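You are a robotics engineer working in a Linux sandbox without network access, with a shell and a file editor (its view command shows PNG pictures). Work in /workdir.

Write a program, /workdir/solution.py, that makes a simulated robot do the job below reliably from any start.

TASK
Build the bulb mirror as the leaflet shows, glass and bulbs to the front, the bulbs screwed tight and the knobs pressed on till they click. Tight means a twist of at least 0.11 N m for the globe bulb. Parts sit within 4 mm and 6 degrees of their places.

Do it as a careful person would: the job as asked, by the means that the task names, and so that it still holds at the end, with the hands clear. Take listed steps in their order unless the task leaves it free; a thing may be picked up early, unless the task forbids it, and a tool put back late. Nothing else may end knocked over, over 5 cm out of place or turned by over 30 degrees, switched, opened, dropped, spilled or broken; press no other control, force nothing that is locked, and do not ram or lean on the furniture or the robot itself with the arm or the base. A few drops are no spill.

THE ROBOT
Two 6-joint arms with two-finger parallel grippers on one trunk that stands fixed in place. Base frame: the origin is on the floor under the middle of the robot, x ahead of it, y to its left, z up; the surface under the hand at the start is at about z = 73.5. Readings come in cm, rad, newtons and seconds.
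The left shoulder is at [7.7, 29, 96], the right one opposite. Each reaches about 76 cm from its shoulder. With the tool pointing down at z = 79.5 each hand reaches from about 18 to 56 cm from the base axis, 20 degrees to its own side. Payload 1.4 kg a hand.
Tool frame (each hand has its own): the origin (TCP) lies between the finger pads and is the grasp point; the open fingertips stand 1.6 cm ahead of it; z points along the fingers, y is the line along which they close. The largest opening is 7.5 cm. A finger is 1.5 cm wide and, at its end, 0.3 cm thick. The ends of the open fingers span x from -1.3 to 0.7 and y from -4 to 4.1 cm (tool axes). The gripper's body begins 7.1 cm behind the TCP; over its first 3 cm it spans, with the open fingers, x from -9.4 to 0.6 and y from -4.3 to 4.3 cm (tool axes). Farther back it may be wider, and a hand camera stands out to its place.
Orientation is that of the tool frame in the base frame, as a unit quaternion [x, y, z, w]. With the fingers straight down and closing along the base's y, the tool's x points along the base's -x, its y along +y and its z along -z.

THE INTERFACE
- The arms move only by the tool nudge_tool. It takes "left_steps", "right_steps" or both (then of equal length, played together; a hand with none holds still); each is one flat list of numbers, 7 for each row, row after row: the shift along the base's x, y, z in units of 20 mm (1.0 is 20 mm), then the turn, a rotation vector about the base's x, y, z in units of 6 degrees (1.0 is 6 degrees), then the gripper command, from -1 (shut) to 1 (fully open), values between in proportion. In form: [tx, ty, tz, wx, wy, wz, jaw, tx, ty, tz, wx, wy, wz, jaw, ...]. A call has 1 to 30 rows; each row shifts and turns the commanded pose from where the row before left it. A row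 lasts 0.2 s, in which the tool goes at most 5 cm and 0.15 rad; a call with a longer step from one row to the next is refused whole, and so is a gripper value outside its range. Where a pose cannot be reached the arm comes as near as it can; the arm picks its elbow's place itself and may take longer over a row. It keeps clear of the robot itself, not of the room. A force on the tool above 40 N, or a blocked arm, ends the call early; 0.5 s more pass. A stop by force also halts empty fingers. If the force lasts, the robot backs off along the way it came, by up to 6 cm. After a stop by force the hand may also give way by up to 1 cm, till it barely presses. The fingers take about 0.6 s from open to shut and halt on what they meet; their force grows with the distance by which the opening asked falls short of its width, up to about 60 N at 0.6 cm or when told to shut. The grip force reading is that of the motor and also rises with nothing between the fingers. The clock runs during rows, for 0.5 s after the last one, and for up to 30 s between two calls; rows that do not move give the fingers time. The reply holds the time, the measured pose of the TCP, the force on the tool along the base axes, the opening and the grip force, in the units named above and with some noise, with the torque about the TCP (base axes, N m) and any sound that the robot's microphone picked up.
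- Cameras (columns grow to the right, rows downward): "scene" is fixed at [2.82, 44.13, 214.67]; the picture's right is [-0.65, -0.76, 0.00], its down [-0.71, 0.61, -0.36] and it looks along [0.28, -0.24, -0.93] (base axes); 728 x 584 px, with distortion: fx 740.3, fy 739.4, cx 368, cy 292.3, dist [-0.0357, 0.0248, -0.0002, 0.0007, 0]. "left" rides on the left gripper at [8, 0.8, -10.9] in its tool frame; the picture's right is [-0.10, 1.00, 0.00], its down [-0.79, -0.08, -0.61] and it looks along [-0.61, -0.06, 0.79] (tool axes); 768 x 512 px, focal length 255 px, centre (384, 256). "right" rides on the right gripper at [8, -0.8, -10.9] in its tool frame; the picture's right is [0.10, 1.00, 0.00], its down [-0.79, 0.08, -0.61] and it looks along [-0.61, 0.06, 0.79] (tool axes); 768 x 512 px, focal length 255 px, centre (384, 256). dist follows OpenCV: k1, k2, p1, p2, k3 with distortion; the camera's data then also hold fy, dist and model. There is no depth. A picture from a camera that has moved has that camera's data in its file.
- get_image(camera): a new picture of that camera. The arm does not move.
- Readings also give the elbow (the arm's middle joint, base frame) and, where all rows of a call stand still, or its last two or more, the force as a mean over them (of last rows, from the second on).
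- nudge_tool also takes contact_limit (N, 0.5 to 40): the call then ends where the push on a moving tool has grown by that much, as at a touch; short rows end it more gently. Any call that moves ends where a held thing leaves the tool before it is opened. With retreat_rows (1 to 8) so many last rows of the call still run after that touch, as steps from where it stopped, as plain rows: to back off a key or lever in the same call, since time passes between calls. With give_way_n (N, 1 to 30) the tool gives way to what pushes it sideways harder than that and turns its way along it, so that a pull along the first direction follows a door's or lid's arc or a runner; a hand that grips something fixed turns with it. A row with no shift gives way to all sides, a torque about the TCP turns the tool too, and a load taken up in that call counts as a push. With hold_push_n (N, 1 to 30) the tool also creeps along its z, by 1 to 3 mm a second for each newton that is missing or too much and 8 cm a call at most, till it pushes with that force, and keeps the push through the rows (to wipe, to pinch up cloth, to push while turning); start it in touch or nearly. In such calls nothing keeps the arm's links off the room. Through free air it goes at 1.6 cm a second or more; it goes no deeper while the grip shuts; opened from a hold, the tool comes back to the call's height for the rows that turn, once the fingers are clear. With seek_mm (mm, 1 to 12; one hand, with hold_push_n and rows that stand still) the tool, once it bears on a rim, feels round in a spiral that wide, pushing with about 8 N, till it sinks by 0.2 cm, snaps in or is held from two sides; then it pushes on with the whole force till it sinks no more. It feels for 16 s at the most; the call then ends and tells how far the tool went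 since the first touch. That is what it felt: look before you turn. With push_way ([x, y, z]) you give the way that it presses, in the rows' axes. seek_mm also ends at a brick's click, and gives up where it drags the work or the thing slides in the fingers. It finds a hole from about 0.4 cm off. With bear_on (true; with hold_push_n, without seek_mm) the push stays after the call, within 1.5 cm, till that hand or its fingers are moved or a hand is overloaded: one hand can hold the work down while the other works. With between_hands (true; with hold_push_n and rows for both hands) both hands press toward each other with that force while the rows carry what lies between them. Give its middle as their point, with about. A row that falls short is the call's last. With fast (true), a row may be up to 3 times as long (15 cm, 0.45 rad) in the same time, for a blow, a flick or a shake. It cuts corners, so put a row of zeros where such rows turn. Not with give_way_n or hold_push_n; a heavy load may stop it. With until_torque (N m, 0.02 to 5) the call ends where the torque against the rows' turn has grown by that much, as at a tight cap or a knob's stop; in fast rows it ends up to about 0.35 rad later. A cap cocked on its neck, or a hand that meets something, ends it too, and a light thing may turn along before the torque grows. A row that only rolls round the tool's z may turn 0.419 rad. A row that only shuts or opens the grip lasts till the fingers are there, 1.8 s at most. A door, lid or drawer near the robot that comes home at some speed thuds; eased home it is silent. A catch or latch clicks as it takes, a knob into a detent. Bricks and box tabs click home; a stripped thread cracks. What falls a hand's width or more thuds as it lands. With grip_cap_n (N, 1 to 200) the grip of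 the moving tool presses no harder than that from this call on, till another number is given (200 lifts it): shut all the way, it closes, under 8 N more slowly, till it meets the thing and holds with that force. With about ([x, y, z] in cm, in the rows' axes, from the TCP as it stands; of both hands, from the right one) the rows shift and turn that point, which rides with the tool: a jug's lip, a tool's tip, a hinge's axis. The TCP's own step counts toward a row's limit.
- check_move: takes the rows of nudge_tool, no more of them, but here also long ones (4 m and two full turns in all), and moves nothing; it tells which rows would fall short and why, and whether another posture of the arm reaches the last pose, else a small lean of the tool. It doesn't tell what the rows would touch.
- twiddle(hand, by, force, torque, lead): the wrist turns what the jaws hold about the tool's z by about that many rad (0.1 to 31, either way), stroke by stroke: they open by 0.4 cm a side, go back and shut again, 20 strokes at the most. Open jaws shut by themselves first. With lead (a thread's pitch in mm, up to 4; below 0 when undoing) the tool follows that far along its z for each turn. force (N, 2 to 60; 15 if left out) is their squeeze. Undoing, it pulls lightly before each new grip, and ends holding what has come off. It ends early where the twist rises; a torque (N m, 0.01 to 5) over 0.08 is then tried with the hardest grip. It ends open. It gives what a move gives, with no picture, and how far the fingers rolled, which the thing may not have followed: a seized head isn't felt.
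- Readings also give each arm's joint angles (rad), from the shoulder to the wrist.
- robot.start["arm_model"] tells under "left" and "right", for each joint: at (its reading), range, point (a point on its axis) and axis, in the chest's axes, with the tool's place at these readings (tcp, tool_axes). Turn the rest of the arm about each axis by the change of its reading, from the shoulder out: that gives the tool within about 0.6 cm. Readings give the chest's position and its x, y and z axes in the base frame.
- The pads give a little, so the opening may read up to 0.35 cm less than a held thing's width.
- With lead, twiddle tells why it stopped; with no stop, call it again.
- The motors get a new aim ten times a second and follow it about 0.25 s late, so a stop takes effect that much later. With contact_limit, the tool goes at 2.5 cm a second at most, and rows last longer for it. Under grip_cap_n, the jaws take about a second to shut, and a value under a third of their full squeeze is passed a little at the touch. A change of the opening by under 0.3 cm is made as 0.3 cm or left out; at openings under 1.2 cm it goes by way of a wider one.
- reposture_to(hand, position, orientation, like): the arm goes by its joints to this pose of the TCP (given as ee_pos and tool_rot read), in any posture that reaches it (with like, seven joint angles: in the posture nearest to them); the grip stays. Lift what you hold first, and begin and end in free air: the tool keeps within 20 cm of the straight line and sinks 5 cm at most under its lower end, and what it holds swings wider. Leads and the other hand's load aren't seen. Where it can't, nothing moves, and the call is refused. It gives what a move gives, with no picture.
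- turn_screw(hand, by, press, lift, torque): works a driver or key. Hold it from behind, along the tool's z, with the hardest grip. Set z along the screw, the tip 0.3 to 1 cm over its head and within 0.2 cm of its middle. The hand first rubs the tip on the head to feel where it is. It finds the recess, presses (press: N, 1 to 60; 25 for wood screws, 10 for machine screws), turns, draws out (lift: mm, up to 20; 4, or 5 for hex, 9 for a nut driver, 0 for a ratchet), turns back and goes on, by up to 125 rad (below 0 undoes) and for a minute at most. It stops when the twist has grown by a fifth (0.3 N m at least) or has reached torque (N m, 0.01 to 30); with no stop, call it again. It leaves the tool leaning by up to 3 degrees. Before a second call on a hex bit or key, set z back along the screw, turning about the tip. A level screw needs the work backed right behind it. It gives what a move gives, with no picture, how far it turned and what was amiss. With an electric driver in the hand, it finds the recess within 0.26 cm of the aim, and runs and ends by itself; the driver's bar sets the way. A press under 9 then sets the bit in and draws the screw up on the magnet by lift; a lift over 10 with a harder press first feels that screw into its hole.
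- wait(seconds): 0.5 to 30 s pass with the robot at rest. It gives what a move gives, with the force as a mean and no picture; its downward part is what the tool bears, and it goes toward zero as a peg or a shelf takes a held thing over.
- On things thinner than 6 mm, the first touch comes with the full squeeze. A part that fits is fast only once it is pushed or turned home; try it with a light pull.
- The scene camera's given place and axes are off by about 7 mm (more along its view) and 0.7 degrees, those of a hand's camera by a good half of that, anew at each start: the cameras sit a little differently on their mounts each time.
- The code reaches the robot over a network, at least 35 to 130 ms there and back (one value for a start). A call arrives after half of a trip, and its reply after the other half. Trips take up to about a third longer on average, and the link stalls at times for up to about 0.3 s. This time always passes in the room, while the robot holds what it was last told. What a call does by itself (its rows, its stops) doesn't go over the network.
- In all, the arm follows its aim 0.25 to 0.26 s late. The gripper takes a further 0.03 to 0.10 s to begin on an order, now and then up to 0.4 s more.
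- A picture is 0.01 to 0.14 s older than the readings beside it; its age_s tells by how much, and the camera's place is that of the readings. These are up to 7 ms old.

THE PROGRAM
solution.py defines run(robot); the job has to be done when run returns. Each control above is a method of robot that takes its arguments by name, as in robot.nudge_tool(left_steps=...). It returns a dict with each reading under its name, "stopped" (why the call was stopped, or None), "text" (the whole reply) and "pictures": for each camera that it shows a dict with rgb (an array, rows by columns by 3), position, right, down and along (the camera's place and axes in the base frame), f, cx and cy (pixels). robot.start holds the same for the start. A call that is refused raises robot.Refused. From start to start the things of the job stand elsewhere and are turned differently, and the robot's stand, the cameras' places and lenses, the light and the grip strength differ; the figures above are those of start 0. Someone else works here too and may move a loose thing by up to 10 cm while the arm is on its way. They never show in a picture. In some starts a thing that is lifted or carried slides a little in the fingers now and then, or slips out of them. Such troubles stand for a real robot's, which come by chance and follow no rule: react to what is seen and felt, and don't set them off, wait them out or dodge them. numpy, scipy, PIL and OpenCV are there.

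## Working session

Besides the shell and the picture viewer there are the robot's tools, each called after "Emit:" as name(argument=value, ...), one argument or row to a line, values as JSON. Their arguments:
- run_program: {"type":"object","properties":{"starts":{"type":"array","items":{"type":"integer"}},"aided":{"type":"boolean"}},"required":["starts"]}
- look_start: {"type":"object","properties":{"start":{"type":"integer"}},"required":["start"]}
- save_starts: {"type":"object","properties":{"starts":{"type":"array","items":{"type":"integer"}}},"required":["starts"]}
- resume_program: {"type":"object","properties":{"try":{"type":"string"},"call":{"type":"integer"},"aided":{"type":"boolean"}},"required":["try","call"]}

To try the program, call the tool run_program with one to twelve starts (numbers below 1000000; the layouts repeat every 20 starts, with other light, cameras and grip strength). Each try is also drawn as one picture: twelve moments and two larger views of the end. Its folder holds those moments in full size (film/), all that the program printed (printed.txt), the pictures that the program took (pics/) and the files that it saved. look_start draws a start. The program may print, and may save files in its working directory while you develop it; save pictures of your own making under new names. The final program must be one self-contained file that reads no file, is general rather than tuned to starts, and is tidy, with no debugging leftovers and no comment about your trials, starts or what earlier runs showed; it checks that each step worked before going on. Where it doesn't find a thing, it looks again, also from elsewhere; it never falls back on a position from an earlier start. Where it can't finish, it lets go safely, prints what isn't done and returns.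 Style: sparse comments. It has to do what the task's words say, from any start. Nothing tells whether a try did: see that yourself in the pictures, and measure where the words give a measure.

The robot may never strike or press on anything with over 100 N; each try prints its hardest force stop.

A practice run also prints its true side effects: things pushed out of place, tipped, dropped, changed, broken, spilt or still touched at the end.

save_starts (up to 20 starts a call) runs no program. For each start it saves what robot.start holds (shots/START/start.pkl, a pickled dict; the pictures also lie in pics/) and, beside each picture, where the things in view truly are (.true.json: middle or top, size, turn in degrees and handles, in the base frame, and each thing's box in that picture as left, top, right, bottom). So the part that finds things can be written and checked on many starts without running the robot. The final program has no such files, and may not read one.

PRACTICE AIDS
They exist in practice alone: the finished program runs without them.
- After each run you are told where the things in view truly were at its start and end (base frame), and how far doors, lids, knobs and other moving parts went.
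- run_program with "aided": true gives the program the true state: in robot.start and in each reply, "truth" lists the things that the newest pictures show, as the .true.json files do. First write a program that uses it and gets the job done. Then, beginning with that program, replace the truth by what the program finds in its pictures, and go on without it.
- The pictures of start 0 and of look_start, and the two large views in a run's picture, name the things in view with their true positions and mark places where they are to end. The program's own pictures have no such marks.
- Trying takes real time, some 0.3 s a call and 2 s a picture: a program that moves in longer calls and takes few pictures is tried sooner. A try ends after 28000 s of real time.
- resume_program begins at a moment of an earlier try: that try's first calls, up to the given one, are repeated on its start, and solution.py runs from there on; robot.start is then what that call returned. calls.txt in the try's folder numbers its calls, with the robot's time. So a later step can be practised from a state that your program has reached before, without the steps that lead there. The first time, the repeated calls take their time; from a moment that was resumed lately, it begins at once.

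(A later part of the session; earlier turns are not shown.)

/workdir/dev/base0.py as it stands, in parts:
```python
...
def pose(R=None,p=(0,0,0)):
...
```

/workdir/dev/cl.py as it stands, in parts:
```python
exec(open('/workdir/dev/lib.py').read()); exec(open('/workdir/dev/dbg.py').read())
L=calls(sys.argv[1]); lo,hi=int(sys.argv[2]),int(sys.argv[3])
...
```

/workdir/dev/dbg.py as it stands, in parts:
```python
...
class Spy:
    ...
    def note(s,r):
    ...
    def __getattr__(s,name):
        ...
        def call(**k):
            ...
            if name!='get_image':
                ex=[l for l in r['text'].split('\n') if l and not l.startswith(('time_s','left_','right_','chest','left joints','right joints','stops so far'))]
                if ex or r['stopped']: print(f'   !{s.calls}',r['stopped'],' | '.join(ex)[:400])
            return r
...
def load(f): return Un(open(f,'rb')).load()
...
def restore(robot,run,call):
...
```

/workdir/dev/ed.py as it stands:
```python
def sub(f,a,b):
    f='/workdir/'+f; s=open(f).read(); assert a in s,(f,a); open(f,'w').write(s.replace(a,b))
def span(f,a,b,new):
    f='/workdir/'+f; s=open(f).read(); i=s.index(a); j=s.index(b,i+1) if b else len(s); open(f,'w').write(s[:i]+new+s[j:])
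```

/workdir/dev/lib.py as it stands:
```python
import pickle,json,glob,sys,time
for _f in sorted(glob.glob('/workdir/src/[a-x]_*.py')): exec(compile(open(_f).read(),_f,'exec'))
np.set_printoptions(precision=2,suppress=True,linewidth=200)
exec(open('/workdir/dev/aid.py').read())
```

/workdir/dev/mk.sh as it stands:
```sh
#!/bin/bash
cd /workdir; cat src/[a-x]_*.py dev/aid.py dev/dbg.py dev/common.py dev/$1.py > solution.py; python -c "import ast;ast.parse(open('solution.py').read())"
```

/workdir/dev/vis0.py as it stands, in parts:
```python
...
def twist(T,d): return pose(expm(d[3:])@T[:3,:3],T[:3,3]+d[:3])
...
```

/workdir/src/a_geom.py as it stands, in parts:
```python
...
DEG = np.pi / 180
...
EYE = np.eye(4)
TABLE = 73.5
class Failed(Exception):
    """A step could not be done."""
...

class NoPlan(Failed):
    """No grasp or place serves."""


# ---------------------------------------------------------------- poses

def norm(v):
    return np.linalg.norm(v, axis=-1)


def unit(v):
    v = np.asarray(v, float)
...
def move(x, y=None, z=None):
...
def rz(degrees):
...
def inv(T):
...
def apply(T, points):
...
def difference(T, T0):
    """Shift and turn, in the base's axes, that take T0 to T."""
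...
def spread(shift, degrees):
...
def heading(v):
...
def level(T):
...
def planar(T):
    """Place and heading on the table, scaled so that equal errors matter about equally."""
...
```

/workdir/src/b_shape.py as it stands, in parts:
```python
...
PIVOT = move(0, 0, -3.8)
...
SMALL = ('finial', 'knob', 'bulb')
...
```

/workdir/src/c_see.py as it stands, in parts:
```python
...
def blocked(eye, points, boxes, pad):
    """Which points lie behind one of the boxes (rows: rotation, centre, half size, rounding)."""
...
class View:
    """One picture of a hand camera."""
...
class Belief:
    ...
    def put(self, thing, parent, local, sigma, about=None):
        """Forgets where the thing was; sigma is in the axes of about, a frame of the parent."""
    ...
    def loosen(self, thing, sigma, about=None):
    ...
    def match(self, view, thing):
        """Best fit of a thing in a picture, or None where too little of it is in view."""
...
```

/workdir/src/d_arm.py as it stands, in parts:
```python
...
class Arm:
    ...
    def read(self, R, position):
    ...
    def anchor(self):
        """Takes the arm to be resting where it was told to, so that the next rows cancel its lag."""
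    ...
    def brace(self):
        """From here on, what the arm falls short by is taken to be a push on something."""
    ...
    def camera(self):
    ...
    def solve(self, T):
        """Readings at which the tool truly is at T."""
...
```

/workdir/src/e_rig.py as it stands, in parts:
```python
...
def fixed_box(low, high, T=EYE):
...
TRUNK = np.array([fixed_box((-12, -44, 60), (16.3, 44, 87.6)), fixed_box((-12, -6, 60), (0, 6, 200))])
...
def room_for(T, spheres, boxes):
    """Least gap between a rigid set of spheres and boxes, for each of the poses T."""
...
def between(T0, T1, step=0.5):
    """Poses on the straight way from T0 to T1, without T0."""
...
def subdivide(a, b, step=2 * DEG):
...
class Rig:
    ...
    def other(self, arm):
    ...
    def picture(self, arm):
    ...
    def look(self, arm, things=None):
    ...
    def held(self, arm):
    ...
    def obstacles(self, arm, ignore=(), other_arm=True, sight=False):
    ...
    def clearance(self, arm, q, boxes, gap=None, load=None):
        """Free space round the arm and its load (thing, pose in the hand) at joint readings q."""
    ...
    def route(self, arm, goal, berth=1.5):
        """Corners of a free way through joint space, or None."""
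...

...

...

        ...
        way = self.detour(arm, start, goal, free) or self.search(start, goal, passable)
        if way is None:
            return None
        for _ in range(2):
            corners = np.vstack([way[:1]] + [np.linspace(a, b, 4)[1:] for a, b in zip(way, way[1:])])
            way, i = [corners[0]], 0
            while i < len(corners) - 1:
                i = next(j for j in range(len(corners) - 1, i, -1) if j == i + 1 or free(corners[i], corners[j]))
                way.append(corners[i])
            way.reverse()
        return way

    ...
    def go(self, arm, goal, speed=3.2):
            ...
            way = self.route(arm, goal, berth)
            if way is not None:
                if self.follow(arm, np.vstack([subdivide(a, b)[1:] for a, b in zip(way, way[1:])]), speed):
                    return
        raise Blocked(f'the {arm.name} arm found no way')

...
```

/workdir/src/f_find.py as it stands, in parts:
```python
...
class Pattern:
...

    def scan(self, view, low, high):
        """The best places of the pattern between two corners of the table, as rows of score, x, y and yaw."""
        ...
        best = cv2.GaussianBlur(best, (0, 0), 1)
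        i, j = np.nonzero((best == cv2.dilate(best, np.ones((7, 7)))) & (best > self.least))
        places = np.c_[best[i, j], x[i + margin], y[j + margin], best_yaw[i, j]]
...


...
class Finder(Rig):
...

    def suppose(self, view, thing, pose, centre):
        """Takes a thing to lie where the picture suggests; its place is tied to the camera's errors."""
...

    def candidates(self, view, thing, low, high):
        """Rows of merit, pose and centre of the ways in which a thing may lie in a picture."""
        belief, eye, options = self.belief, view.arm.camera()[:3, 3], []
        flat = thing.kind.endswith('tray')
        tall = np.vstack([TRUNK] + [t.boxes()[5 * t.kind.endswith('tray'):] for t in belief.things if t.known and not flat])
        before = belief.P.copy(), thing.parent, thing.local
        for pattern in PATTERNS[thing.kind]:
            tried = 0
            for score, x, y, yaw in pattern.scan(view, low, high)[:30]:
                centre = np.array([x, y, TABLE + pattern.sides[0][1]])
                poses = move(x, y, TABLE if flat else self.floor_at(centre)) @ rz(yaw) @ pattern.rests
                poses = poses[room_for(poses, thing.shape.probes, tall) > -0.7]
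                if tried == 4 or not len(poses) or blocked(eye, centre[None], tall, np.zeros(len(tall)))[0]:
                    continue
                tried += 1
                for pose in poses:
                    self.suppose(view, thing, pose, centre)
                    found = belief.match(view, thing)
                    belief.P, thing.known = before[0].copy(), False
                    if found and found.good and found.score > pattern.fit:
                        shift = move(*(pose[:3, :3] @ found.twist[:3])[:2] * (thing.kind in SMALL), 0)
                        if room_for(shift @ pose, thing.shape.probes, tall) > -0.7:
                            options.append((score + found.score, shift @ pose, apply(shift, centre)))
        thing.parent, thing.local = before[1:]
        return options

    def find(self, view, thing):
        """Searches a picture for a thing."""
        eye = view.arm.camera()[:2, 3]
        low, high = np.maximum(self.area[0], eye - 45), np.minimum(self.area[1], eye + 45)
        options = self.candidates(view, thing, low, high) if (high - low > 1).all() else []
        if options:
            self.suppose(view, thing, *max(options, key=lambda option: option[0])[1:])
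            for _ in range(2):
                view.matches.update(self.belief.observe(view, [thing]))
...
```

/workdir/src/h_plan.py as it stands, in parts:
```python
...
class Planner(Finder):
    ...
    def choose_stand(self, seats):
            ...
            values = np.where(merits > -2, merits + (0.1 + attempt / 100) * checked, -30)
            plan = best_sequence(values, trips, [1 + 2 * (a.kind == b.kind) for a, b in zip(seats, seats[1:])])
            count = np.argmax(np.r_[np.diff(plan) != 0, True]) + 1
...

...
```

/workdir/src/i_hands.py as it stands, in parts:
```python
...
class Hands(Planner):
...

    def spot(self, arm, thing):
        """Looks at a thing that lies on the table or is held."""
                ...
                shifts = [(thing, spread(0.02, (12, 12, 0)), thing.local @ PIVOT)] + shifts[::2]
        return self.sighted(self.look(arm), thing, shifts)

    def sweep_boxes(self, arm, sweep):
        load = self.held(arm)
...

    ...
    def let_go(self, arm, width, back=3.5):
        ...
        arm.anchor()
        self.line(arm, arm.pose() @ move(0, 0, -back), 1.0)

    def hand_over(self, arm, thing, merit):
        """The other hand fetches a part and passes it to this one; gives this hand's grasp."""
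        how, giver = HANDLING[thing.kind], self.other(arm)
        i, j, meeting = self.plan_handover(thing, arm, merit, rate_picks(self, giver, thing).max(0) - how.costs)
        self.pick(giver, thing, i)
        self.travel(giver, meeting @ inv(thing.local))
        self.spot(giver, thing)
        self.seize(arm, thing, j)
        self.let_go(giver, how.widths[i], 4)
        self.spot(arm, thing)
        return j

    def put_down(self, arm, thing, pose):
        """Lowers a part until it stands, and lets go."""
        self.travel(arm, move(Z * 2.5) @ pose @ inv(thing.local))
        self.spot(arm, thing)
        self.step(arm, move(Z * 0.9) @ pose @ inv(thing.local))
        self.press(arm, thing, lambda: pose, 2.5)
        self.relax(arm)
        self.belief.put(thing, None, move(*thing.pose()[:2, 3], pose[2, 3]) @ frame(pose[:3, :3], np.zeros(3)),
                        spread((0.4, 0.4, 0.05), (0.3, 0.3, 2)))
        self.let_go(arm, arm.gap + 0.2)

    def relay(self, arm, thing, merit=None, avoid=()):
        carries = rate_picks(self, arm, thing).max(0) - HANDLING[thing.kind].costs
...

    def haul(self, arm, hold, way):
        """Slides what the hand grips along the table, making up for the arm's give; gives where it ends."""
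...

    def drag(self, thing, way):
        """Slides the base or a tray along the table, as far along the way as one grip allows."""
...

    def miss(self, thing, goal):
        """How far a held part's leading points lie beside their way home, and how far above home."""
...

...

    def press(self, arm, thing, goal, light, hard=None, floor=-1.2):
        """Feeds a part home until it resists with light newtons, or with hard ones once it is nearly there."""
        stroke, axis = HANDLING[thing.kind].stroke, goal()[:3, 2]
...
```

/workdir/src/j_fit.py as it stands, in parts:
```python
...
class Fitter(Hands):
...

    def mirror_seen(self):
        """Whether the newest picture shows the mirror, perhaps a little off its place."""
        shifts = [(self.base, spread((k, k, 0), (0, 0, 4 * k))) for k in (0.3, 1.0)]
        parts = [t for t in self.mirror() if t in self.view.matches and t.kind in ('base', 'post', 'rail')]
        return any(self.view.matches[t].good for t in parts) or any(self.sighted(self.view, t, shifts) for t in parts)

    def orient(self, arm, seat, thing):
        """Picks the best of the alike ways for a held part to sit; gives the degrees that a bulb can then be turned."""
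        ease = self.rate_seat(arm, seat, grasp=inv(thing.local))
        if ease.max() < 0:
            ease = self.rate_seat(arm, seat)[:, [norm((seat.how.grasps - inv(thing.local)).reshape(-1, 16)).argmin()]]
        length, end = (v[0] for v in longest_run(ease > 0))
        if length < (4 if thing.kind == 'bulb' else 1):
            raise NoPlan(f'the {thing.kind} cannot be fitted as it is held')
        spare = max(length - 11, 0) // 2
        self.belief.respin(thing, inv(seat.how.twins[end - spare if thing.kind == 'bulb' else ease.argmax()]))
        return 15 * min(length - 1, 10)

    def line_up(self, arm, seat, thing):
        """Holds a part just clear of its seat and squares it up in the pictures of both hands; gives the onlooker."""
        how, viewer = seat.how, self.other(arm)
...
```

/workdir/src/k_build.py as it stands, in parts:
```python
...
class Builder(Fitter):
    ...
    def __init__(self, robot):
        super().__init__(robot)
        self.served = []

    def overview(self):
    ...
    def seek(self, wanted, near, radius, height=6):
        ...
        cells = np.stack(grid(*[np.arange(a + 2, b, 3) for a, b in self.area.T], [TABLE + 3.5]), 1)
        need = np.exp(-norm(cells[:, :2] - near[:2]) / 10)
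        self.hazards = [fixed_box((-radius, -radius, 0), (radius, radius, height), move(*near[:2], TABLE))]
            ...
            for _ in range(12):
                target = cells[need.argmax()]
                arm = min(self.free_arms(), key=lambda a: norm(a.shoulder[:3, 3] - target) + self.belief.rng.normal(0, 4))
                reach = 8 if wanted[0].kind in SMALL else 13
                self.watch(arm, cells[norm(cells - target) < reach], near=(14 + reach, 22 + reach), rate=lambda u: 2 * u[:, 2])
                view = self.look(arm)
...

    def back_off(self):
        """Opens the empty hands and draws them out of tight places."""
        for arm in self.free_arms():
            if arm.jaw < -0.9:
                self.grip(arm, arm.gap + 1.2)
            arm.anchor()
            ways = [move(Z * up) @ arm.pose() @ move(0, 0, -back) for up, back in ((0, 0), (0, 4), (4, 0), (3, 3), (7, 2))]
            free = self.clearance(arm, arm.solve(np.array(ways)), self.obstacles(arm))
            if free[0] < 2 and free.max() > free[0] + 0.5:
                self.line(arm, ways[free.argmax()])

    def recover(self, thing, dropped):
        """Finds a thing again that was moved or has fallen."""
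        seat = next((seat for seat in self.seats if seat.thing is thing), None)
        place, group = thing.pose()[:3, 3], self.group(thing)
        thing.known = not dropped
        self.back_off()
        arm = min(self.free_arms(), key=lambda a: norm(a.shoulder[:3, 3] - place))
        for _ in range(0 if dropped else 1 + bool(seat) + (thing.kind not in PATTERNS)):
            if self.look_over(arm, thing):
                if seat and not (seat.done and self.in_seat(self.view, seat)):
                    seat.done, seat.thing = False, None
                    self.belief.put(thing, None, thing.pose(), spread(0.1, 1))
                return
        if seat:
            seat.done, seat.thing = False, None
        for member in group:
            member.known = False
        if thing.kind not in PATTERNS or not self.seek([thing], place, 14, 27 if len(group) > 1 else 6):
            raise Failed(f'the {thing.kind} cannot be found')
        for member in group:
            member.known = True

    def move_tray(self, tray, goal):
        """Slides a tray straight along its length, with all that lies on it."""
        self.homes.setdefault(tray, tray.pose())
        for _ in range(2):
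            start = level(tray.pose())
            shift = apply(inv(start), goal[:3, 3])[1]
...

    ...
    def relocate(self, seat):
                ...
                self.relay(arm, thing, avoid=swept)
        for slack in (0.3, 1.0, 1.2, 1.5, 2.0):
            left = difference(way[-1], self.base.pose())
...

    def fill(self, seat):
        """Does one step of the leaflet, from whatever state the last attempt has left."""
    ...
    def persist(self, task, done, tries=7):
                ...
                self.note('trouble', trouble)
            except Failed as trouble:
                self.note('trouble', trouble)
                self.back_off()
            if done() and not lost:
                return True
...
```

```bash
cd /workdir; cat > dev/t.py <<'EOF'
exec(open('/workdir/dev/ed.py').read())
sub('src/a_geom.py','''class NoPlan(Failed):
    """No grasp or place serves."""
''','''class NoPlan(Failed):
    """No grasp or place serves."""


class Bumped(Failed):
    """An arm has met something unforeseen."""


class Hopeless(Exception):
    """It isn't safe or possible to go on."""
''')
sub('src/e_rig.py','''            if way is not None:
                if self.follow(arm, np.vstack([subdivide(a, b)[1:] for a, b in zip(way, way[1:])]), speed):
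                    return
''','''            if way is None:
                continue
            path = np.vstack([subdivide(a, b)[1:] for a, b in zip(way, way[1:])])
            if self.follow(arm, path, speed):
                return
            if self.reply['stopped']:
                self.follow(arm, path[norm(path - arm.q).argmin()::-1][:5], 1.0)
                raise Bumped(f'the {arm.name} arm has met something')
''')
span('src/i_hands.py','    def spot(self, arm, thing):','    def sweep_boxes(','''    def mirror_seen(self):
        """Whether the newest picture shows the mirror, perhaps a little off its place."""
        shifts = [(self.base, spread((k, k, 0.02), (0.1, 0.1, 4 * k))) for k in (0.3, 1.1)]
        parts = [t for t in self.mirror() if t in self.view.matches and t.kind in ('base', 'post', 'rail')]
        return any(self.view.matches[t].good for t in parts) or any(self.sighted(self.view, t, shifts) for t in parts)

    def spot(self, arm, thing):
        """Looks at a thing that lies on the table or is held."""
        view = self.look(arm)
        if thing is self.base:
            return self.mirror_seen()
        if isinstance(thing.parent, Arm):
            shifts = [(thing, spread((k, 0.02, k), (1, 8 * k, 1)), EYE) for k in (0.25, 0.7)]
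        else:
            shifts = [(t, spread((k, k, 0.03), (0.2, 0.2, 4 * k))) for k in (0.4, 1.2) for t in (thing.parent, thing) if t]
            if thing.kind == 'bulb' and thing.parent:
                shifts = [(thing, spread(0.02, (12, 12, 0)), thing.local @ PIVOT)] + shifts[::2]
        return self.sighted(view, thing, shifts)

''')
span('src/j_fit.py','    def mirror_seen(self):','    def orient(','')
span('src/i_hands.py','    def haul(self, arm','    def miss(','''    def haul(self, arm, thing, way):
        """Slides what the hand grips along the table, making up for the arm's give; tells whether the grip held."""
        arm.brace()
        hold, rest, width = inv(thing.pose()) @ arm.pose(), arm.force[2], arm.gap
        for poses in np.array_split(way, len(way) // 5 + 1) + [way[-1:]] * 4:
            left = difference(way[-1], thing.pose())
            if norm(left[:2]) < 0.35 and abs(left[5]) < 1.5 * DEG or norm(arm.force) > 24:
                break
            lift = move(Z * np.clip((arm.force[2] - rest + 1) / 25, -0.15, 0.3))
            arm.anchor()
            moved = self.trace(arm, lift @ poses @ inv(level(thing.pose())) @ arm.pose(), 1.2)
            self.note('haul', left, arm.force, arm.torque, arm.gap)
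            if arm.gap < width / 2:
                return False
            thing.local = level(arm.pose() @ inv(hold))
            if not moved:
                break
        self.relax(arm)
        thing.local = level(arm.pose() @ inv(hold))
        return True

    def resight(self, arm, thing, shift, degrees):
        """Finds the base or a tray again after a hand has slid it."""
        if thing is self.base:
            self.jostle()
        self.belief.put(thing, None, thing.local, spread((0, 0, 0.05), 0.2))
        self.belief.loosen(thing, spread((shift, shift, 0), (0, 0, degrees)), move(arm.pose()[:3, 3]))

    def drag(self, thing, way):
        """Slides the bare base or a tray along the table, as far along the way as one grip allows."""
        handles, width = (wall_handles(), 2.25) if thing is self.base else (rim_handles(), 0.5)
        arm, handle, count = self.choose_handle(thing, way, *handles, width + 1.2)
        if count < min(4, len(way)):
            raise NoPlan(f'no hand can move the {thing.kind}')
        self.note('drag', arm.name, count, len(way))
        self.make_way(self.other(arm), arm.solve(way[:count:4] @ handle))
        self.close_in(arm, thing, handle, width + 1.3)
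        if not max(width - 0.55, 0.05) < self.grip(arm, 0, grip_cap_n=55) < width + 0.45:
            self.let_go(arm, width + 0.3)
            raise Lost(thing)
        doubt = 1 if self.haul(arm, thing, way[1:count]) else 3
        self.unsettle(arm, thing, 0.5 * doubt, 4 * doubt)
        self.let_go(arm, width + 0.3, 4)
        if not self.spot(arm, thing) and not self.look_over(arm, thing, (22, 32)):
            raise Lost(thing)

    def shove(self, k, length):
        """Pushes the base, with what stands on it, low down with the shut fingertips."""
        arm, handle, count = self.rate_push(level(self.base.pose()), k, length)
        self.note('shove', arm.name, PUSH_PLACES[k][:2, 3], k % 3, count)
        self.make_way(self.other(arm), arm.solve(self.base.pose() @ PUSH_ARCS[k, :count + 1:3] @ handle))
        self.close_in(arm, self.base, handle, 0)
        way = level(self.base.pose()) @ PUSH_ARCS[k, :count + 1]
        poses, tip = way @ PUSH_PLACES[k] @ inv(PUSH_PLACES[k] @ STANDOFF) @ handle, (-0.3, 0, 1.6)
        arm.brace()
        for part in np.array_split(poses, count // 5 + 1) + [poses[-1:]] * 3:
            arm.anchor()
            moved = self.trace(arm, part, 1.0)
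            off = norm((apply(poses, tip) - apply(arm.pose(), tip))[:, :2])
            self.note('push', off.argmin(), off.min().round(2), apply(arm.pose(), tip)[2] - TABLE, arm.force)
            if not moved or off[-1] < 0.3 or norm(arm.force) > 30:
                break
        self.base.local = way[off.argmin()]
        self.note('guess', planar(self.base.local) * (1, 1, 3.5))
        self.unsettle(arm, self.base, 0.4 + 0.02 * count, 1.5 + 0.25 * count)
        self.relax(arm)
        aside = move(-(self.base.local @ PUSH_PLACES[k])[:3, 0]) @ arm.pose()
        self.trace(arm, np.concatenate([between(arm.pose(), aside), between(aside, aside @ move(0, 0, -3.5))]))
        if not self.spot(arm, self.base) or not self.look_over(arm, self.base, (22, 32)):
            raise Lost(self.base)
        self.note('truly', planar(self.base.local) * (1, 1, 3.5))

''')
span('src/i_hands.py','    def resight(self','    def drag(self','''    def unsettle(self, arm, thing, shift, degrees):
        """Takes the base or a tray to be only about where the hand has slid it."""
        self.belief.put(thing, None, thing.local, spread((0, 0, 0.05), 0.2))
        self.belief.loosen(thing, spread((shift, shift, 0), (0, 0, degrees)), move(arm.pose()[:3, 3]))

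''')
sub('src/i_hands.py','''        if not self.spot(arm, self.base) or not self.look_over(arm, self.base, (22, 32)):
''','''        self.look(arm)
        if not self.look_over(arm, self.base, (22, 32)):
''')
sub('src/i_hands.py','''    def press(self, arm, thing, goal, light, hard=None, floor=-1.2):
        """Feeds a part home until it resists with light newtons, or with hard ones once it is nearly there."""''','''    def press(self, arm, thing, goal, light, hard=None, floor=-1.2):
        """Feeds a part home until it resists with light newtons, or with hard ones once it is nearly there."""''')
sub('src/i_hands.py','''        self.step(arm, move(Z * 0.9) @ pose @ inv(thing.local))
        self.press(arm, thing, lambda: pose, 2.5)
''','''        self.step(arm, move(Z * 0.9) @ pose @ inv(thing.local))
        arm.brace()
        rest = arm.force[2]
        for height in np.arange(0.5, -0.9, -0.3):
            self.step(arm, move(Z * height) @ pose @ inv(thing.local))
            if arm.force[2] - rest > 2.5:
                break
''')
span('src/k_build.py','        for slack in (0.3, 1.0, 1.2','    def fill(','''        for slack in (0.3, 1.0, 1.2, 1.5, 2.0, 2.0) * (len(way) > 1):
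            if self.seats[0].done:
                push = self.plan_push(way[-1])
                if push is None:
                    break
                self.shove(*push)
            elif norm(planar(inv(self.base.pose()) @ way[-1])) > 1.3 * slack:
                rest = self.drag_way(way[-1], [])
                if rest is None:
                    break
                self.drag(self.base, rest)
        self.served = served

''')
sub('src/h_plan.py','''[1 + 2 * (a.kind == b.kind) for a, b in zip(seats, seats[1:])])''','''[1.3 + 2 * (a.kind == b.kind) for a, b in zip(seats, seats[1:])])''')
EOF
python dev/t.py; cat > dev/xg.py <<'EOF'
LIMIT=2400
@guarded
def run(robot):
    s=restore(robot,'022_start5',208); s.assemble(); s.stand_down(); print('DONE',[x.kind for x in s.seats if not x.done],s.reply['time_s'],round(time.time()-s.robot.t0))
EOF
python - <<'EOF'
exec(open('/workdir/dev/ed.py').read())
sub('dev/dbg.py',"'stops so far'))]","'stops so far','hardest press','stopped in row'))]")
sub('dev/dbg.py',"print(f'   !{s.calls}',r['stopped'],","print(f'   !{s.calls}',(r['stopped'] or '')[:90],")
EOF
sed -n '/def persist/,/def inspect/p' src/k_build.py >/dev/null; bash dev/mk.sh xg; grep -n "SMALL =" src/*.py; cat runs/022_start5/calls.txt | sed -n '206,210p' | cut -c1-150
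```

```text
src/b_shape.py:209:SMALL = ('finial', 'knob', 'bulb')
206 320.4 s nudge_tool
207 322.4 s nudge_tool
208 322.4 s get_image
209 324.3 s nudge_tool
210 330.5 s nudge_tool
```

Emit:
resume_program(
  try="022_start5",
  call=208,
)

```text
start 5: the program ran to its end; ended at 384 s after 30 calls; force stops 7, the hardest at 74 N; side effects: none; picture: runs/023_start5/film.png
truly, at the start (base frame, cm): mirror base middle [37.8, -1.6, 75.5], turned -94.0 degrees; mirror post middle [39.0, 27.7, 76.0], turned -90.0 degrees; mirror post middle [39.0, 20.0, 76.0], turned -90.0 degrees; mirror top rail middle [38.4, 35.6, 76.0], turned 0.0 degrees; gold finial middle [22.4, 33.5, 75.5], turned -46.0 degrees; gold finial middle [24.6, 17.8, 75.5], turned 25.0 degrees; mirror pane middle [47.6, -34.0, 82.1], turned -91.0 degrees; globe bulb middle [30.7, -26.2, 77.3], turned -91.0 degrees; globe bulb middle [30.6, -33.6, 77.3], turned -91.0 degrees; globe bulb middle [30.4, -41.0, 77.3], turned -91.0 degrees; globe bulb middle [38.2, -26.4, 77.3], turned -91.0 degrees; globe bulb middle [38.1, -33.8, 77.3], turned -91.0 degrees; globe bulb middle [37.9, -41.2, 77.3], turned -91.0 degrees; control knob middle [24.1, -29.5, 74.8], turned -91.0 degrees; control knob middle [24.1, -36.6, 74.8], turned -131.0 degrees; frame parts tray middle [36.2, 28.0, 74.3], turned -90.0 degrees
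truly, at the end (base frame, cm): mirror base middle [43.2, -6.7, 75.5], turned -141.0 degrees; mirror post middle [36.0, -14.5, 85.8], turned -141.0 degrees; mirror post middle [52.3, -1.3, 85.8], turned -141.0 degrees; mirror top rail middle [38.4, 35.6, 76.0], turned 0.0 degrees; gold finial middle [22.4, 33.5, 75.5], turned -46.0 degrees; gold finial middle [24.6, 17.8, 75.5], turned 25.0 degrees; mirror pane middle [44.8, -8.8, 84.4], turned -141.0 degrees; globe bulb middle [30.7, -26.3, 77.3], turned -91.0 degrees; globe bulb middle [30.6, -33.7, 77.3], turned -91.0 degrees; globe bulb middle [30.4, -41.1, 77.3], turned -91.0 degrees; globe bulb middle [38.2, -26.4, 77.3], turned -91.0 degrees; globe bulb middle [38.1, -33.8, 77.3], turned -91.0 degrees; globe bulb middle [37.9, -41.2, 77.3], turned -91.0 degrees; control knob middle [24.2, -29.5, 74.8], turned -91.0 degrees; control knob middle [24.1, -36.6, 74.8], turned -131.0 degrees; bulb tray middle [36.1, -33.8, 74.8], turned -91.0 degrees
checkpoint done 208 t 322.4
checkpoint done 208 t 322.4
checkpoint done 208 t 322.4
STAND [47.29 -1.54] 3.508354649267438e-15 11
shove right [-9.6  6. ] 1 11
   !210 stopped in row 9 (right hand): the force on the tool passed its limit at 48 N (the reading 
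TROUBLE 211 Bumped('the right arm has met something') go < travel < close_in < shove < relocate < fill < <lambda>
STAND [47.29 -1.54] 3.508354649267438e-15 11
shove right [-9.6  6. ] 1 11
   !214 stopped in row 4 (right hand): the force on the tool passed its limit at 64 N (the reading 
TROUBLE 215 Bumped('the right arm has met something') go < travel < close_in < shove < relocate < fill < <lambda>
STAND [47.29 -1.54] 3.508354649267438e-15 11
shove right [-9.6  6. ] 1 11
   !218 stopped in row 4 (right hand): the force on the tool passed its limit at 48 N (the reading 
TROUBLE 219 Bumped('the right arm has met something') go < travel < close_in < shove < relocate < fill < <lambda>
STAND [47.29 -1.54] 3.508354649267438e-15 11
shove right [-9.6  6. ] 1 11
   !222 stopped in row 4 (right hand): the force on the tool passed its limit at 56 N (the reading 
TROUBLE 223 Bumped('the right arm has met something') go < travel < close_in < shove < relocate < fill < <lambda>
STAND [47.29 -1.54] 3.508354649267438e-15 11
shove right [-9.6  6. ] 1 11
   !226 stopped in row 4 (right hand): the force on the tool passed its limit at 74 N (the reading 
TROUBLE 227 Bumped('the right arm has met something') go < travel < close_in < shove < relocate < fill < <lambda>
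STAND [47.29 -1.54] 3.508354649267438e-15 11
shove right [-9.6  6. ] 1 11
   !230 stopped in row 4 (right hand): the force on the tool passed its limit at 58 N (the reading 
TROUBLE 231 Bumped('the right arm has met something') go < travel < close_in < shove < relocate < fill < <lambda>
STAND [47.29 -1.54] 3.508354649267438e-15 11
shove right [-9.6  6. ] 1 11
   !234 stopped in row 4 (right hand): the force on the tool passed its limit at 52 N (the reading 
TROUBLE 235 Bumped('the right arm has met something') go < travel < close_in < shove < relocate < fill < <lambda>
DONE ['rail', 'finial', 'finial', 'knob', 'knob', 'bulb', 'bulb', 'bulb', 'bulb', 'bulb', 'bulb'] 383.9 101
```

```bash
cd /workdir; python dev/cl.py 023_start5 209 215; cat > dev/t2.py <<'EOF'
exec(open('/workdir/dev/lib.py').read()); exec(open('/workdir/dev/dbg.py').read()); exec(open('/workdir/dev/common.py').read())
s,n=load('/workdir/runs/022_start5/c0208.pkl')
arm,h,cnt=s.rate_push(level(s.base.pose()),*s.plan_push(move(47.29,-1.54,TABLE)@rz(-90)))
arm.gap=0; arm.anchor()
T=s.base.pose()@h@move(0,0,-4); print(arm.pose()[:3],T[:3]); g=arm.solve(T)
way=s.route(arm,g); print(np.array(way)/DEG)
path=np.vstack([subdivide(a,b,5*DEG)[1:] for a,b in zip(way,way[1:])])
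print(np.c_[arm.pose(path)[:,:3,3],s.clearance(arm,path,s.obstacles(arm))])
print(s.clearance(arm,[arm.q,g],s.obstacles(arm)))
for t in s.mirror(): print(t.kind,t.pose()[:3,3],t.shape.solids)
EOF
python dev/t2.py
```

```text
209 r 1 [0. 0. 0.] [0. 0. 0.] p [33.56 -9.6  92.  ] F [ 1.8  0.2 -1. ] T [-0.04 -0.03 -0.04] 0.35 
210 r 13 [ 13.01   1.97 -12.5 ] [17.6 14.4  9.9] p [ 41.29 -11.41  92.38] F [-1.  -1.3  5.1] T [-0.03 -0.41  0.15] 0.35 stopped in row 9 (right hand): the force on the tool passed its limit  
211 r 13 [3.64 1.3  2.22] [  1.6 -14.4  -5.1] p [ 41.23 -10.88  93.14] F [-3.9  0.5 -1.7] T [-0.23  0.54  0.71] 0.35 
212 r 1 [0. 0. 0.] [0. 0. 0.] p [44.3  -9.56 94.1 ] F [0.3 2.2 1.6] T [-0.02  0.07 -0.01] 1.58 
213 r 1 [0. 0. 0.] [0. 0. 0.] p [44.36 -9.44 94.17] F [-4.   0.7 -0.7] T [0.06 0.   0.07] 0.31 
214 r 8 [  1.75   1.91 -14.72] [ 5.8 17.6 12.2] p [45.25 -7.83 92.59] F [2.  3.9 2. ] T [-0.02 -0.34 -0.11] 0.37 stopped in row 4 (right hand): the force on the tool passed its limit  
215 r 10 [-0.23 -1.43  1.04] [-5.7 -5.5 -5.3] p [44.53 -8.39 93.57] F [3.  6.1 0.1] T [ 0.45 -0.24  0.25] 0.35 
[[-0.71 -0.66  0.25 34.57]
 [-0.62  0.75  0.23 -9.98]
 [-0.34  0.01 -0.94 92.05]] [[-0.7  -0.71 -0.05 47.62]
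 [-0.62  0.58  0.52 -8.1 ]
 [-0.34  0.4  -0.85 79.5 ]]
[[ 35.04   8.97 108.46  43.73  85.83  -4.67]
 [ 33.59   8.09 110.32  43.4   84.02  -5.27]
 [ 31.01  14.81 103.02  42.83  80.25 -12.53]
 [ 28.42  21.53  95.72  42.25  76.47 -19.79]
 [ 19.66  53.89  71.11  47.48  57.92 -22.88]]
[[ 34.15 -10.72  91.66  -0.32]
 [ 35.99 -10.15  91.58   0.11]
 [ 37.86  -9.66  91.42   0.94]
 [ 39.76  -9.23  91.18   1.73]
 [ 41.68  -8.88  90.86   2.64]
 [ 42.73  -8.54  89.48   2.37]
 [ 43.73  -8.27  88.01   1.65]
 [ 44.67  -8.08  86.45   1.66]
 [ 45.54  -7.97  84.81   2.53]
 [ 46.32  -7.94  83.1    2.82]
 [ 47.02  -7.98  81.32   3.64]
 [ 47.62  -8.1   79.5    3.15]]
[-0.39  3.15]
base [35.53 -5.93 73.55] [[ 0.    0.    1.49 14.5   6.    1.49  0.  ]]
pane [37.34 -7.85 76.48] [[0.   0.   7.95 9.2  0.2  7.95 0.  ]]
post [ 29.15 -14.52  74.32] [[ 0.    0.    9.1   1.8   1.5   9.1   0.  ]
 [ 0.    0.   20.65  0.15  0.15  2.15  0.3 ]
 [ 0.   -2.05  6.8   0.5   0.15  0.5   0.6 ]
 [ 0.   -2.05 14.4   0.5   0.15  0.5   0.6 ]]
post [44.89 -0.58 74.29] [[ 0.    0.    9.1   1.8   1.5   9.1   0.  ]
 [ 0.    0.   20.65  0.15  0.15  2.15  0.3 ]
 [ 0.   -2.05  6.8   0.5   0.15  0.5   0.6 ]
 [ 0.   -2.05 14.4   0.5   0.15  0.5   0.6 ]]
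```

```bash
cd /workdir; cat > dev/t.py <<'EOF'
exec(open('/workdir/dev/ed.py').read())
sub('src/i_hands.py','''        self.line(arm, arm.pose() @ move(0, 0, -back), 1.0)

''','''        self.line(arm, arm.pose() @ move(0, 0, -back), 1.0)
        self.step_clear(arm, 0.7)

    def step_clear(self, arm, berth):
        """Draws an empty hand up or back until nothing is near it or between its fingers."""
        up, back = np.array([(0, 0), (0, 1.5), (1.5, 0), (0, 3), (3, 0), (2, 2), (0, 5), (5, 0), (4, 4), (8, 2)]).T
        ends = move(up[:, None] * Z) @ arm.pose() @ move(0, 0, -back)
        q, boxes = arm.solve(ends), self.obstacles(arm)
        free = np.minimum(self.clearance(arm, q, boxes, 0), self.clearance(arm, q, boxes))
        passing = self.clearance(arm, (q + arm.q) / 2, boxes)
        best = np.where(passing >= min(passing[0], 1) - 0.1, np.minimum(free, berth), -9).argmax()
        if free[best] > free[0] + 0.2:
            arm.anchor()
            self.line(arm, ends[best])

''')
span('src/k_build.py','    def back_off(self):','    def move_tray(','''    def back_off(self):
        """Opens the empty hands and draws them out of tight places."""
        for arm in self.free_arms():
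            if arm.jaw < -0.9:
                self.grip(arm, arm.gap + 1.2)
            self.step_clear(arm, 2)

    def refind(self, thing, looks):
        """Looks for a thing where it was, then all round that place."""
        place, tall = thing.pose()[:3, 3], thing is self.base and self.seats[0].done
        arms = sorted(self.free_arms(), key=lambda arm: norm(arm.shoulder[:3, 3] - place))
        near = (16, 28) if thing.kind in HANDLING else (26, 36)
        if thing.known and any(self.look_over(arms[k % len(arms)], thing, near) for k in range(looks)):
            return True
        thing.known = False
        if thing.kind in PATTERNS and self.seek([thing], place, *(22, 25) if tall else (14, 6)):
            return True
        if thing.kind not in HANDLING:
            thing.known, self.hazards = True, [fixed_box((-22, -22, 0), (22, 22, 25), move(*place[:2], TABLE))]
            raise Hopeless(f'the {thing.kind} cannot be found')
        return False

    def recover(self, thing, dropped):
        """Finds a thing again that was moved or has fallen."""
        seat = next((seat for seat in self.seats if seat.thing is thing), None)
        thing.known = not dropped
        self.back_off()
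        if isinstance(thing.parent, Thing):
            self.refind(thing.parent, 1)
        found = self.refind(thing, 1 + bool(seat) + (thing.kind not in PATTERNS))
        if seat and not (found and thing.parent is self.base and seat.done and self.in_seat(self.view, seat)):
            seat.done, seat.thing = False, None
            if found and thing.parent:
                self.belief.put(thing, None, thing.pose(), spread(0.1, 1))
        if not found:
            raise Failed(f'the {thing.kind} cannot be found')

''')
sub('src/k_build.py','''            except Failed as trouble:
                self.note('trouble', trouble)
                self.back_off()
''','''            except Bumped as trouble:
                lost, self.bumps = Lost(self.base), self.bumps + 1
                self.note('trouble', trouble)
                if self.bumps > 2:
                    raise Hopeless('the arms keep meeting things') from trouble
            except Failed as trouble:
                self.note('trouble', trouble)
                self.back_off()
''')
sub('src/k_build.py','''        self.served = []
''','''        self.served, self.bumps = [], 0
''')
sub('src/f_find.py','''        tall = np.vstack([TRUNK] + [t.boxes()[5 * t.kind.endswith('tray'):] for t in belief.things if t.known and not flat])
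''','''        others = [t for t in belief.things if t.known and t.parent is not thing and not flat]
        tall = np.vstack([TRUNK] + [t.boxes()[5 * t.kind.endswith('tray'):] for t in others])
''')
EOF
python dev/t.py; cat > dev/t2.py <<'EOF'
exec(open('/workdir/dev/lib.py').read()); exec(open('/workdir/dev/dbg.py').read()); exec(open('/workdir/dev/common.py').read())
s,n=load('/workdir/runs/022_start5/c0208.pkl'); P0=s.belief.P.copy(); L0=s.base.local
import re
for f in sorted(glob.glob('/workdir/runs/022_start5/p*.jpg')):
    c=int(f[-8:-4])
    if not 223<c<256: continue
    b,a,tr=load(f[:-3]+'pkl'); arm=s.belief.arms[b.arms.index(a)]
    for x,y in zip(s.belief.arms,b.arms): x.q,x.gap,x.way,x.errors,x.root,x.mount,x.cached=y.q,y.gap,y.way,y.errors,y.root,y.mount,None
    v=View(arm,cv2.imread(f)[:,:,::-1].copy()); s.base.known=False; s.belief.P=P0.copy(); s.base.local=L0
    pat=PATTERNS['base'][0]; pat.least=0.25; pat.fit=0.3
    eye=arm.camera()[:3,3]; low,high=np.maximum(s.area[0],eye[:2]-45),np.minimum(s.area[1],eye[:2]+45)
    print(c,arm.name,eye,pat.scan(v,low,high)[:3].tolist().__repr__()[:0],pat.scan(v,low,high)[:2].round(2).tolist(),[(round(m,2),T[:2,3].round(1).tolist(),round(heading(T[:3,1]))) for m,T,_ in sorted(s.candidates(v,s.base,low,high),key=lambda o:-o[0])[:3]])
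EOF
timeout 500 python dev/t2.py | sed 's/np.float64//g'; python dev/ov.py 022_start5 4 0.5 - 227r 229r 231r 234r 236r 239r 241r 243r
```

```text
224 left [44.95 22.5  85.55]  [[0.53, 45.29, -9.6, 84.0], [0.42, 40.79, -16.8, 24.0]] []
227 left [47.31 17.62 92.4 ]  [[0.29, 48.59, -20.78, 120.0], [0.28, 52.79, -27.38, 99.0]] []
229 left [34.05 11.15 99.62]  [[0.57, 28.49, -25.45, 6.0], [0.46, 25.49, -26.35, 12.0]] []
231 left [33.06  6.19 99.36]  [[0.54, 37.79, 22.09, 168.0], [0.49, 32.39, 46.99, 177.0]] [((0.95), [32.4, 47.0], -93), ((0.93), [32.4, 47.0], 87)]
234 right [ 42.53 -18.63 100.62]  [[0.48, 28.19, -20.2, 69.0], [0.48, 39.29, -17.8, 0.0]] []
236 left [ 35.65   2.13 106.97]  [[0.54, 29.99, -3.27, 84.0], [0.53, 29.09, 6.33, 144.0]] [((0.91), [26.1, -33.9], -3)]
239 left [ 39.8   22.55 103.61]  [[0.45, 52.79, -13.15, 90.0], [0.41, 52.79, -14.65, 96.0]] []
241 right [ 23.74 -14.24 104.46]  [[0.47, 29.39, -4.0, 87.0], [0.44, 22.19, -12.1, 90.0]] [((1.12), [43.5, -1.3], -51), ((0.89), [43.5, -1.3], 129)]
243 left [ 17.06  13.47 101.87]  [[0.51, 37.79, 21.57, 177.0], [0.5, 35.39, 22.17, 171.0]] [((1.02), [37.8, 21.6], 87), ((0.96), [37.8, 21.6], -93)]
245 left [ 40.22  38.67 105.19]  [[0.37, 33.59, 46.77, 0.0], [0.36, 32.99, 48.57, 18.0]] [((0.89), [38.7, 30.9], -87), ((0.87), [39.3, 39.3], 93), ((0.85), [33.6, 46.8], 90)]
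247 right [ 39.23 -47.96 101.32]  [[0.43, 53.99, -42.1, 87.0], [0.4, 55.19, -37.3, 9.0]] []
249 left [ 46.93  22.96 106.76]  [[0.68, 38.69, 22.06, 3.0], [0.46, 43.19, 22.06, 9.0]] [((0.83), [39.3, 39.8], 93)]
251 left [ 40.46  23.37 100.46]  [[0.58, 38.39, 22.77, 171.0], [0.41, 33.59, 22.47, 9.0]] []
253 right [ 25.63 -19.19 104.65]  [[0.65, 43.49, -1.3, 42.0], [0.55, 29.69, -4.6, 87.0]] [((1.36), [43.5, -1.3], -48), ((1.1), [43.5, -1.3], 132)]
```

View /workdir/v/a.png

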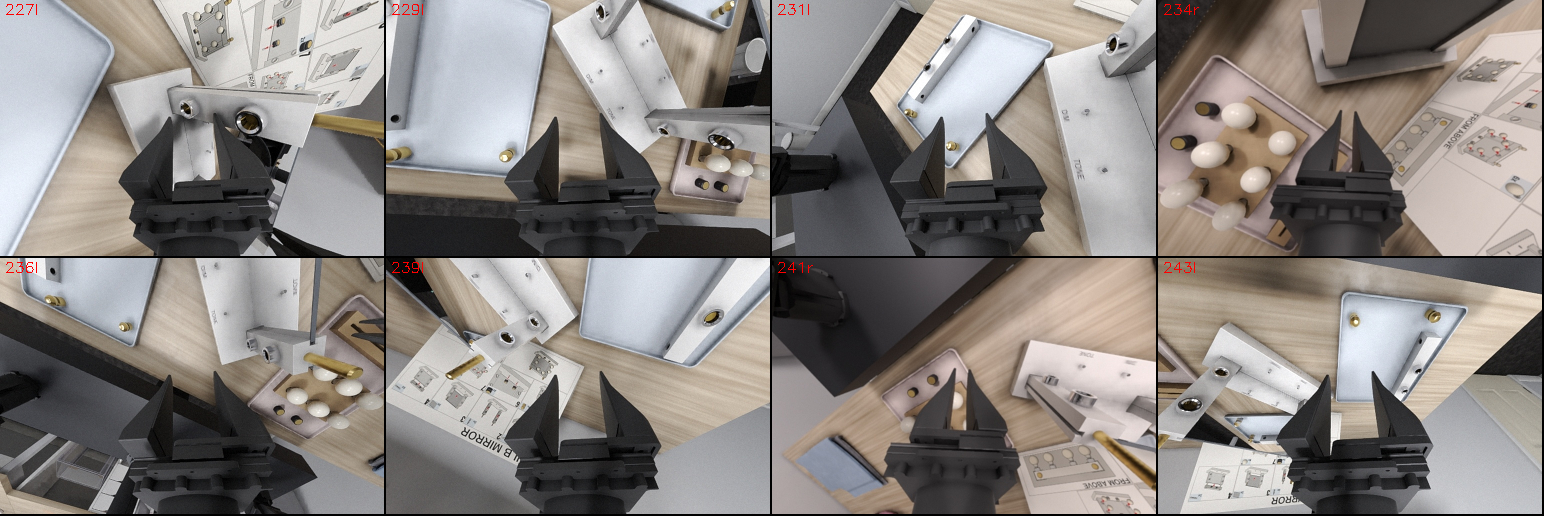

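```bash
cd /workdir; cat > dev/t.py <<'EOF'
exec(open('/workdir/dev/ed.py').read())
span('src/f_find.py','    def candidates(self','    def find(self','''    def candidates(self, view, thing, low, high):
        """Rows of merit, pose and centre of the ways in which a thing may lie in a picture."""
        belief, eye, options = self.belief, view.arm.camera()[:3, 3], []
        flat = thing.kind.endswith('tray')
        riders = [t for t in belief.things if t.known and t.parent is thing]
        others = [t for t in belief.things if t.known and t not in riders and not flat]
        tall = np.vstack([TRUNK] + [t.boxes()[5 * t.kind.endswith('tray'):] for t in others])
        P, parent, local = belief.P.copy(), thing.parent, thing.local
        for pattern in PATTERNS[thing.kind]:
            tried = 0
            for score, x, y, yaw in pattern.scan(view, low, high, 0.7 if riders else 1)[:30]:
                centre = np.array([x, y, TABLE + pattern.sides[0][1]])
                poses = move(x, y, TABLE if flat else self.floor_at(centre)) @ rz(yaw) @ pattern.rests
                poses = poses[room_for(poses, thing.shape.probes, tall) > -0.7]
                if riders:
                    poses = poses[(poses[:, :3, 0] @ local[:3, 0] > 0.5) & (norm(poses[:, :3, 3] - local[:3, 3]) < 16)]
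                if tried == 4 or not len(poses) or blocked(eye, centre[None], tall, np.zeros(len(tall)))[0]:
                    continue
                tried += 1
                for pose in poses:
                    self.suppose(view, thing, pose, centre, pattern.slack)
                    found, *more = (belief.match(view, t) for t in [thing] + riders)
                    belief.P, thing.known = P.copy(), False
                    if not (found and found.good):
                        continue
                    fit = np.average(*zip(*[(m.score, m.size) for m in [found, *more] if m]))
                    shift = move(*(pose[:3, :3] @ found.twist[:3])[:2] * (thing.kind in SMALL), 0)
                    if fit > min(pattern.fit, 0.58 if riders else 1) \\
                            and room_for(shift @ pose, thing.shape.probes, tall) > -0.7:
                        options.append((score + fit, shift @ pose, apply(shift, centre)))
        thing.parent, thing.local = parent, local
        return options

''')
sub('src/f_find.py','''fit = np.average(*zip(*[(m.score, m.size) for m in [found, *more] if m]))''','''matches = [m for m in [found, *more] if m]
                    fit = np.average([m.score for m in matches], weights=[m.size for m in matches])''')
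sub('src/f_find.py','pattern.slack)',')')
sub('src/f_find.py','pose, centre, )','pose, centre)')
sub('src/f_find.py','def scan(self, view, low, high):','def scan(self, view, low, high, strictness=1):')
sub('src/f_find.py','(best > self.least))','(best > strictness * self.least))')
sub('src/k_build.py','''                target = cells[need.argmax()]
''','''                target = cells[need.argmax()] if reach < 15 else near + self.belief.rng.normal(0, (3, 3, 0))
''')
sub('src/k_build.py','''                reach = 8 if wanted[0].kind in SMALL else 13
''','')
sub('src/k_build.py','''        need = np.exp(''','''        reach = 8 if wanted[0].kind in SMALL else 13 if wanted[0].kind in HANDLING else 20
        need = np.exp(''')
EOF
python dev/t.py; sed -i 's/pat.least=0.25; pat.fit=0.3/pat.fit=0.3/' dev/t2.py; timeout 500 python dev/t2.py | sed 's/np.float64//g'
```

```text
224 left [44.95 22.5  85.55]  [[0.53, 45.29, -9.6, 84.0]] []
227 left [47.31 17.62 92.4 ]  [] []
229 left [34.05 11.15 99.62]  [[0.57, 28.49, -25.45, 6.0]] []
231 left [33.06  6.19 99.36]  [[0.54, 37.79, 22.09, 168.0]] []
234 right [ 42.53 -18.63 100.62]  [] []
236 left [ 35.65   2.13 106.97]  [[0.54, 29.99, -3.27, 84.0], [0.53, 29.09, 6.33, 144.0]] []
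239 left [ 39.8   22.55 103.61]  [] []
241 right [ 23.74 -14.24 104.46]  [] [((0.97), [43.5, -1.3], -51)]
243 left [ 17.06  13.47 101.87]  [[0.51, 37.79, 21.57, 177.0], [0.5, 35.39, 22.17, 171.0]] []
245 left [ 40.22  38.67 105.19]  [] []
247 right [ 39.23 -47.96 101.32]  [] []
249 left [ 46.93  22.96 106.76]  [[0.68, 38.69, 22.06, 3.0]] []
251 left [ 40.46  23.37 100.46]  [[0.58, 38.39, 22.77, 171.0]] []
253 right [ 25.63 -19.19 104.65]  [[0.65, 43.49, -1.3, 42.0], [0.55, 29.69, -4.6, 87.0]] [((1.3), [43.5, -1.3], -48)]
```

```bash
cd /workdir; sed -i 's/0.58 if riders else 1/0.5 if riders else 1/' src/f_find.py; cat > dev/xg.py <<'EOF'
LIMIT=2400
@guarded
def run(robot):
    s=restore(robot,'022_start5',208); s.bumps=0; s.step_clear(s.right,0.7); s.assemble(); s.stand_down(); print('DONE',[x.kind for x in s.seats if not x.done],s.reply['time_s'],round(time.time()-s.robot.t0))
EOF
bash dev/mk.sh xg
```

```text
(no output)
```

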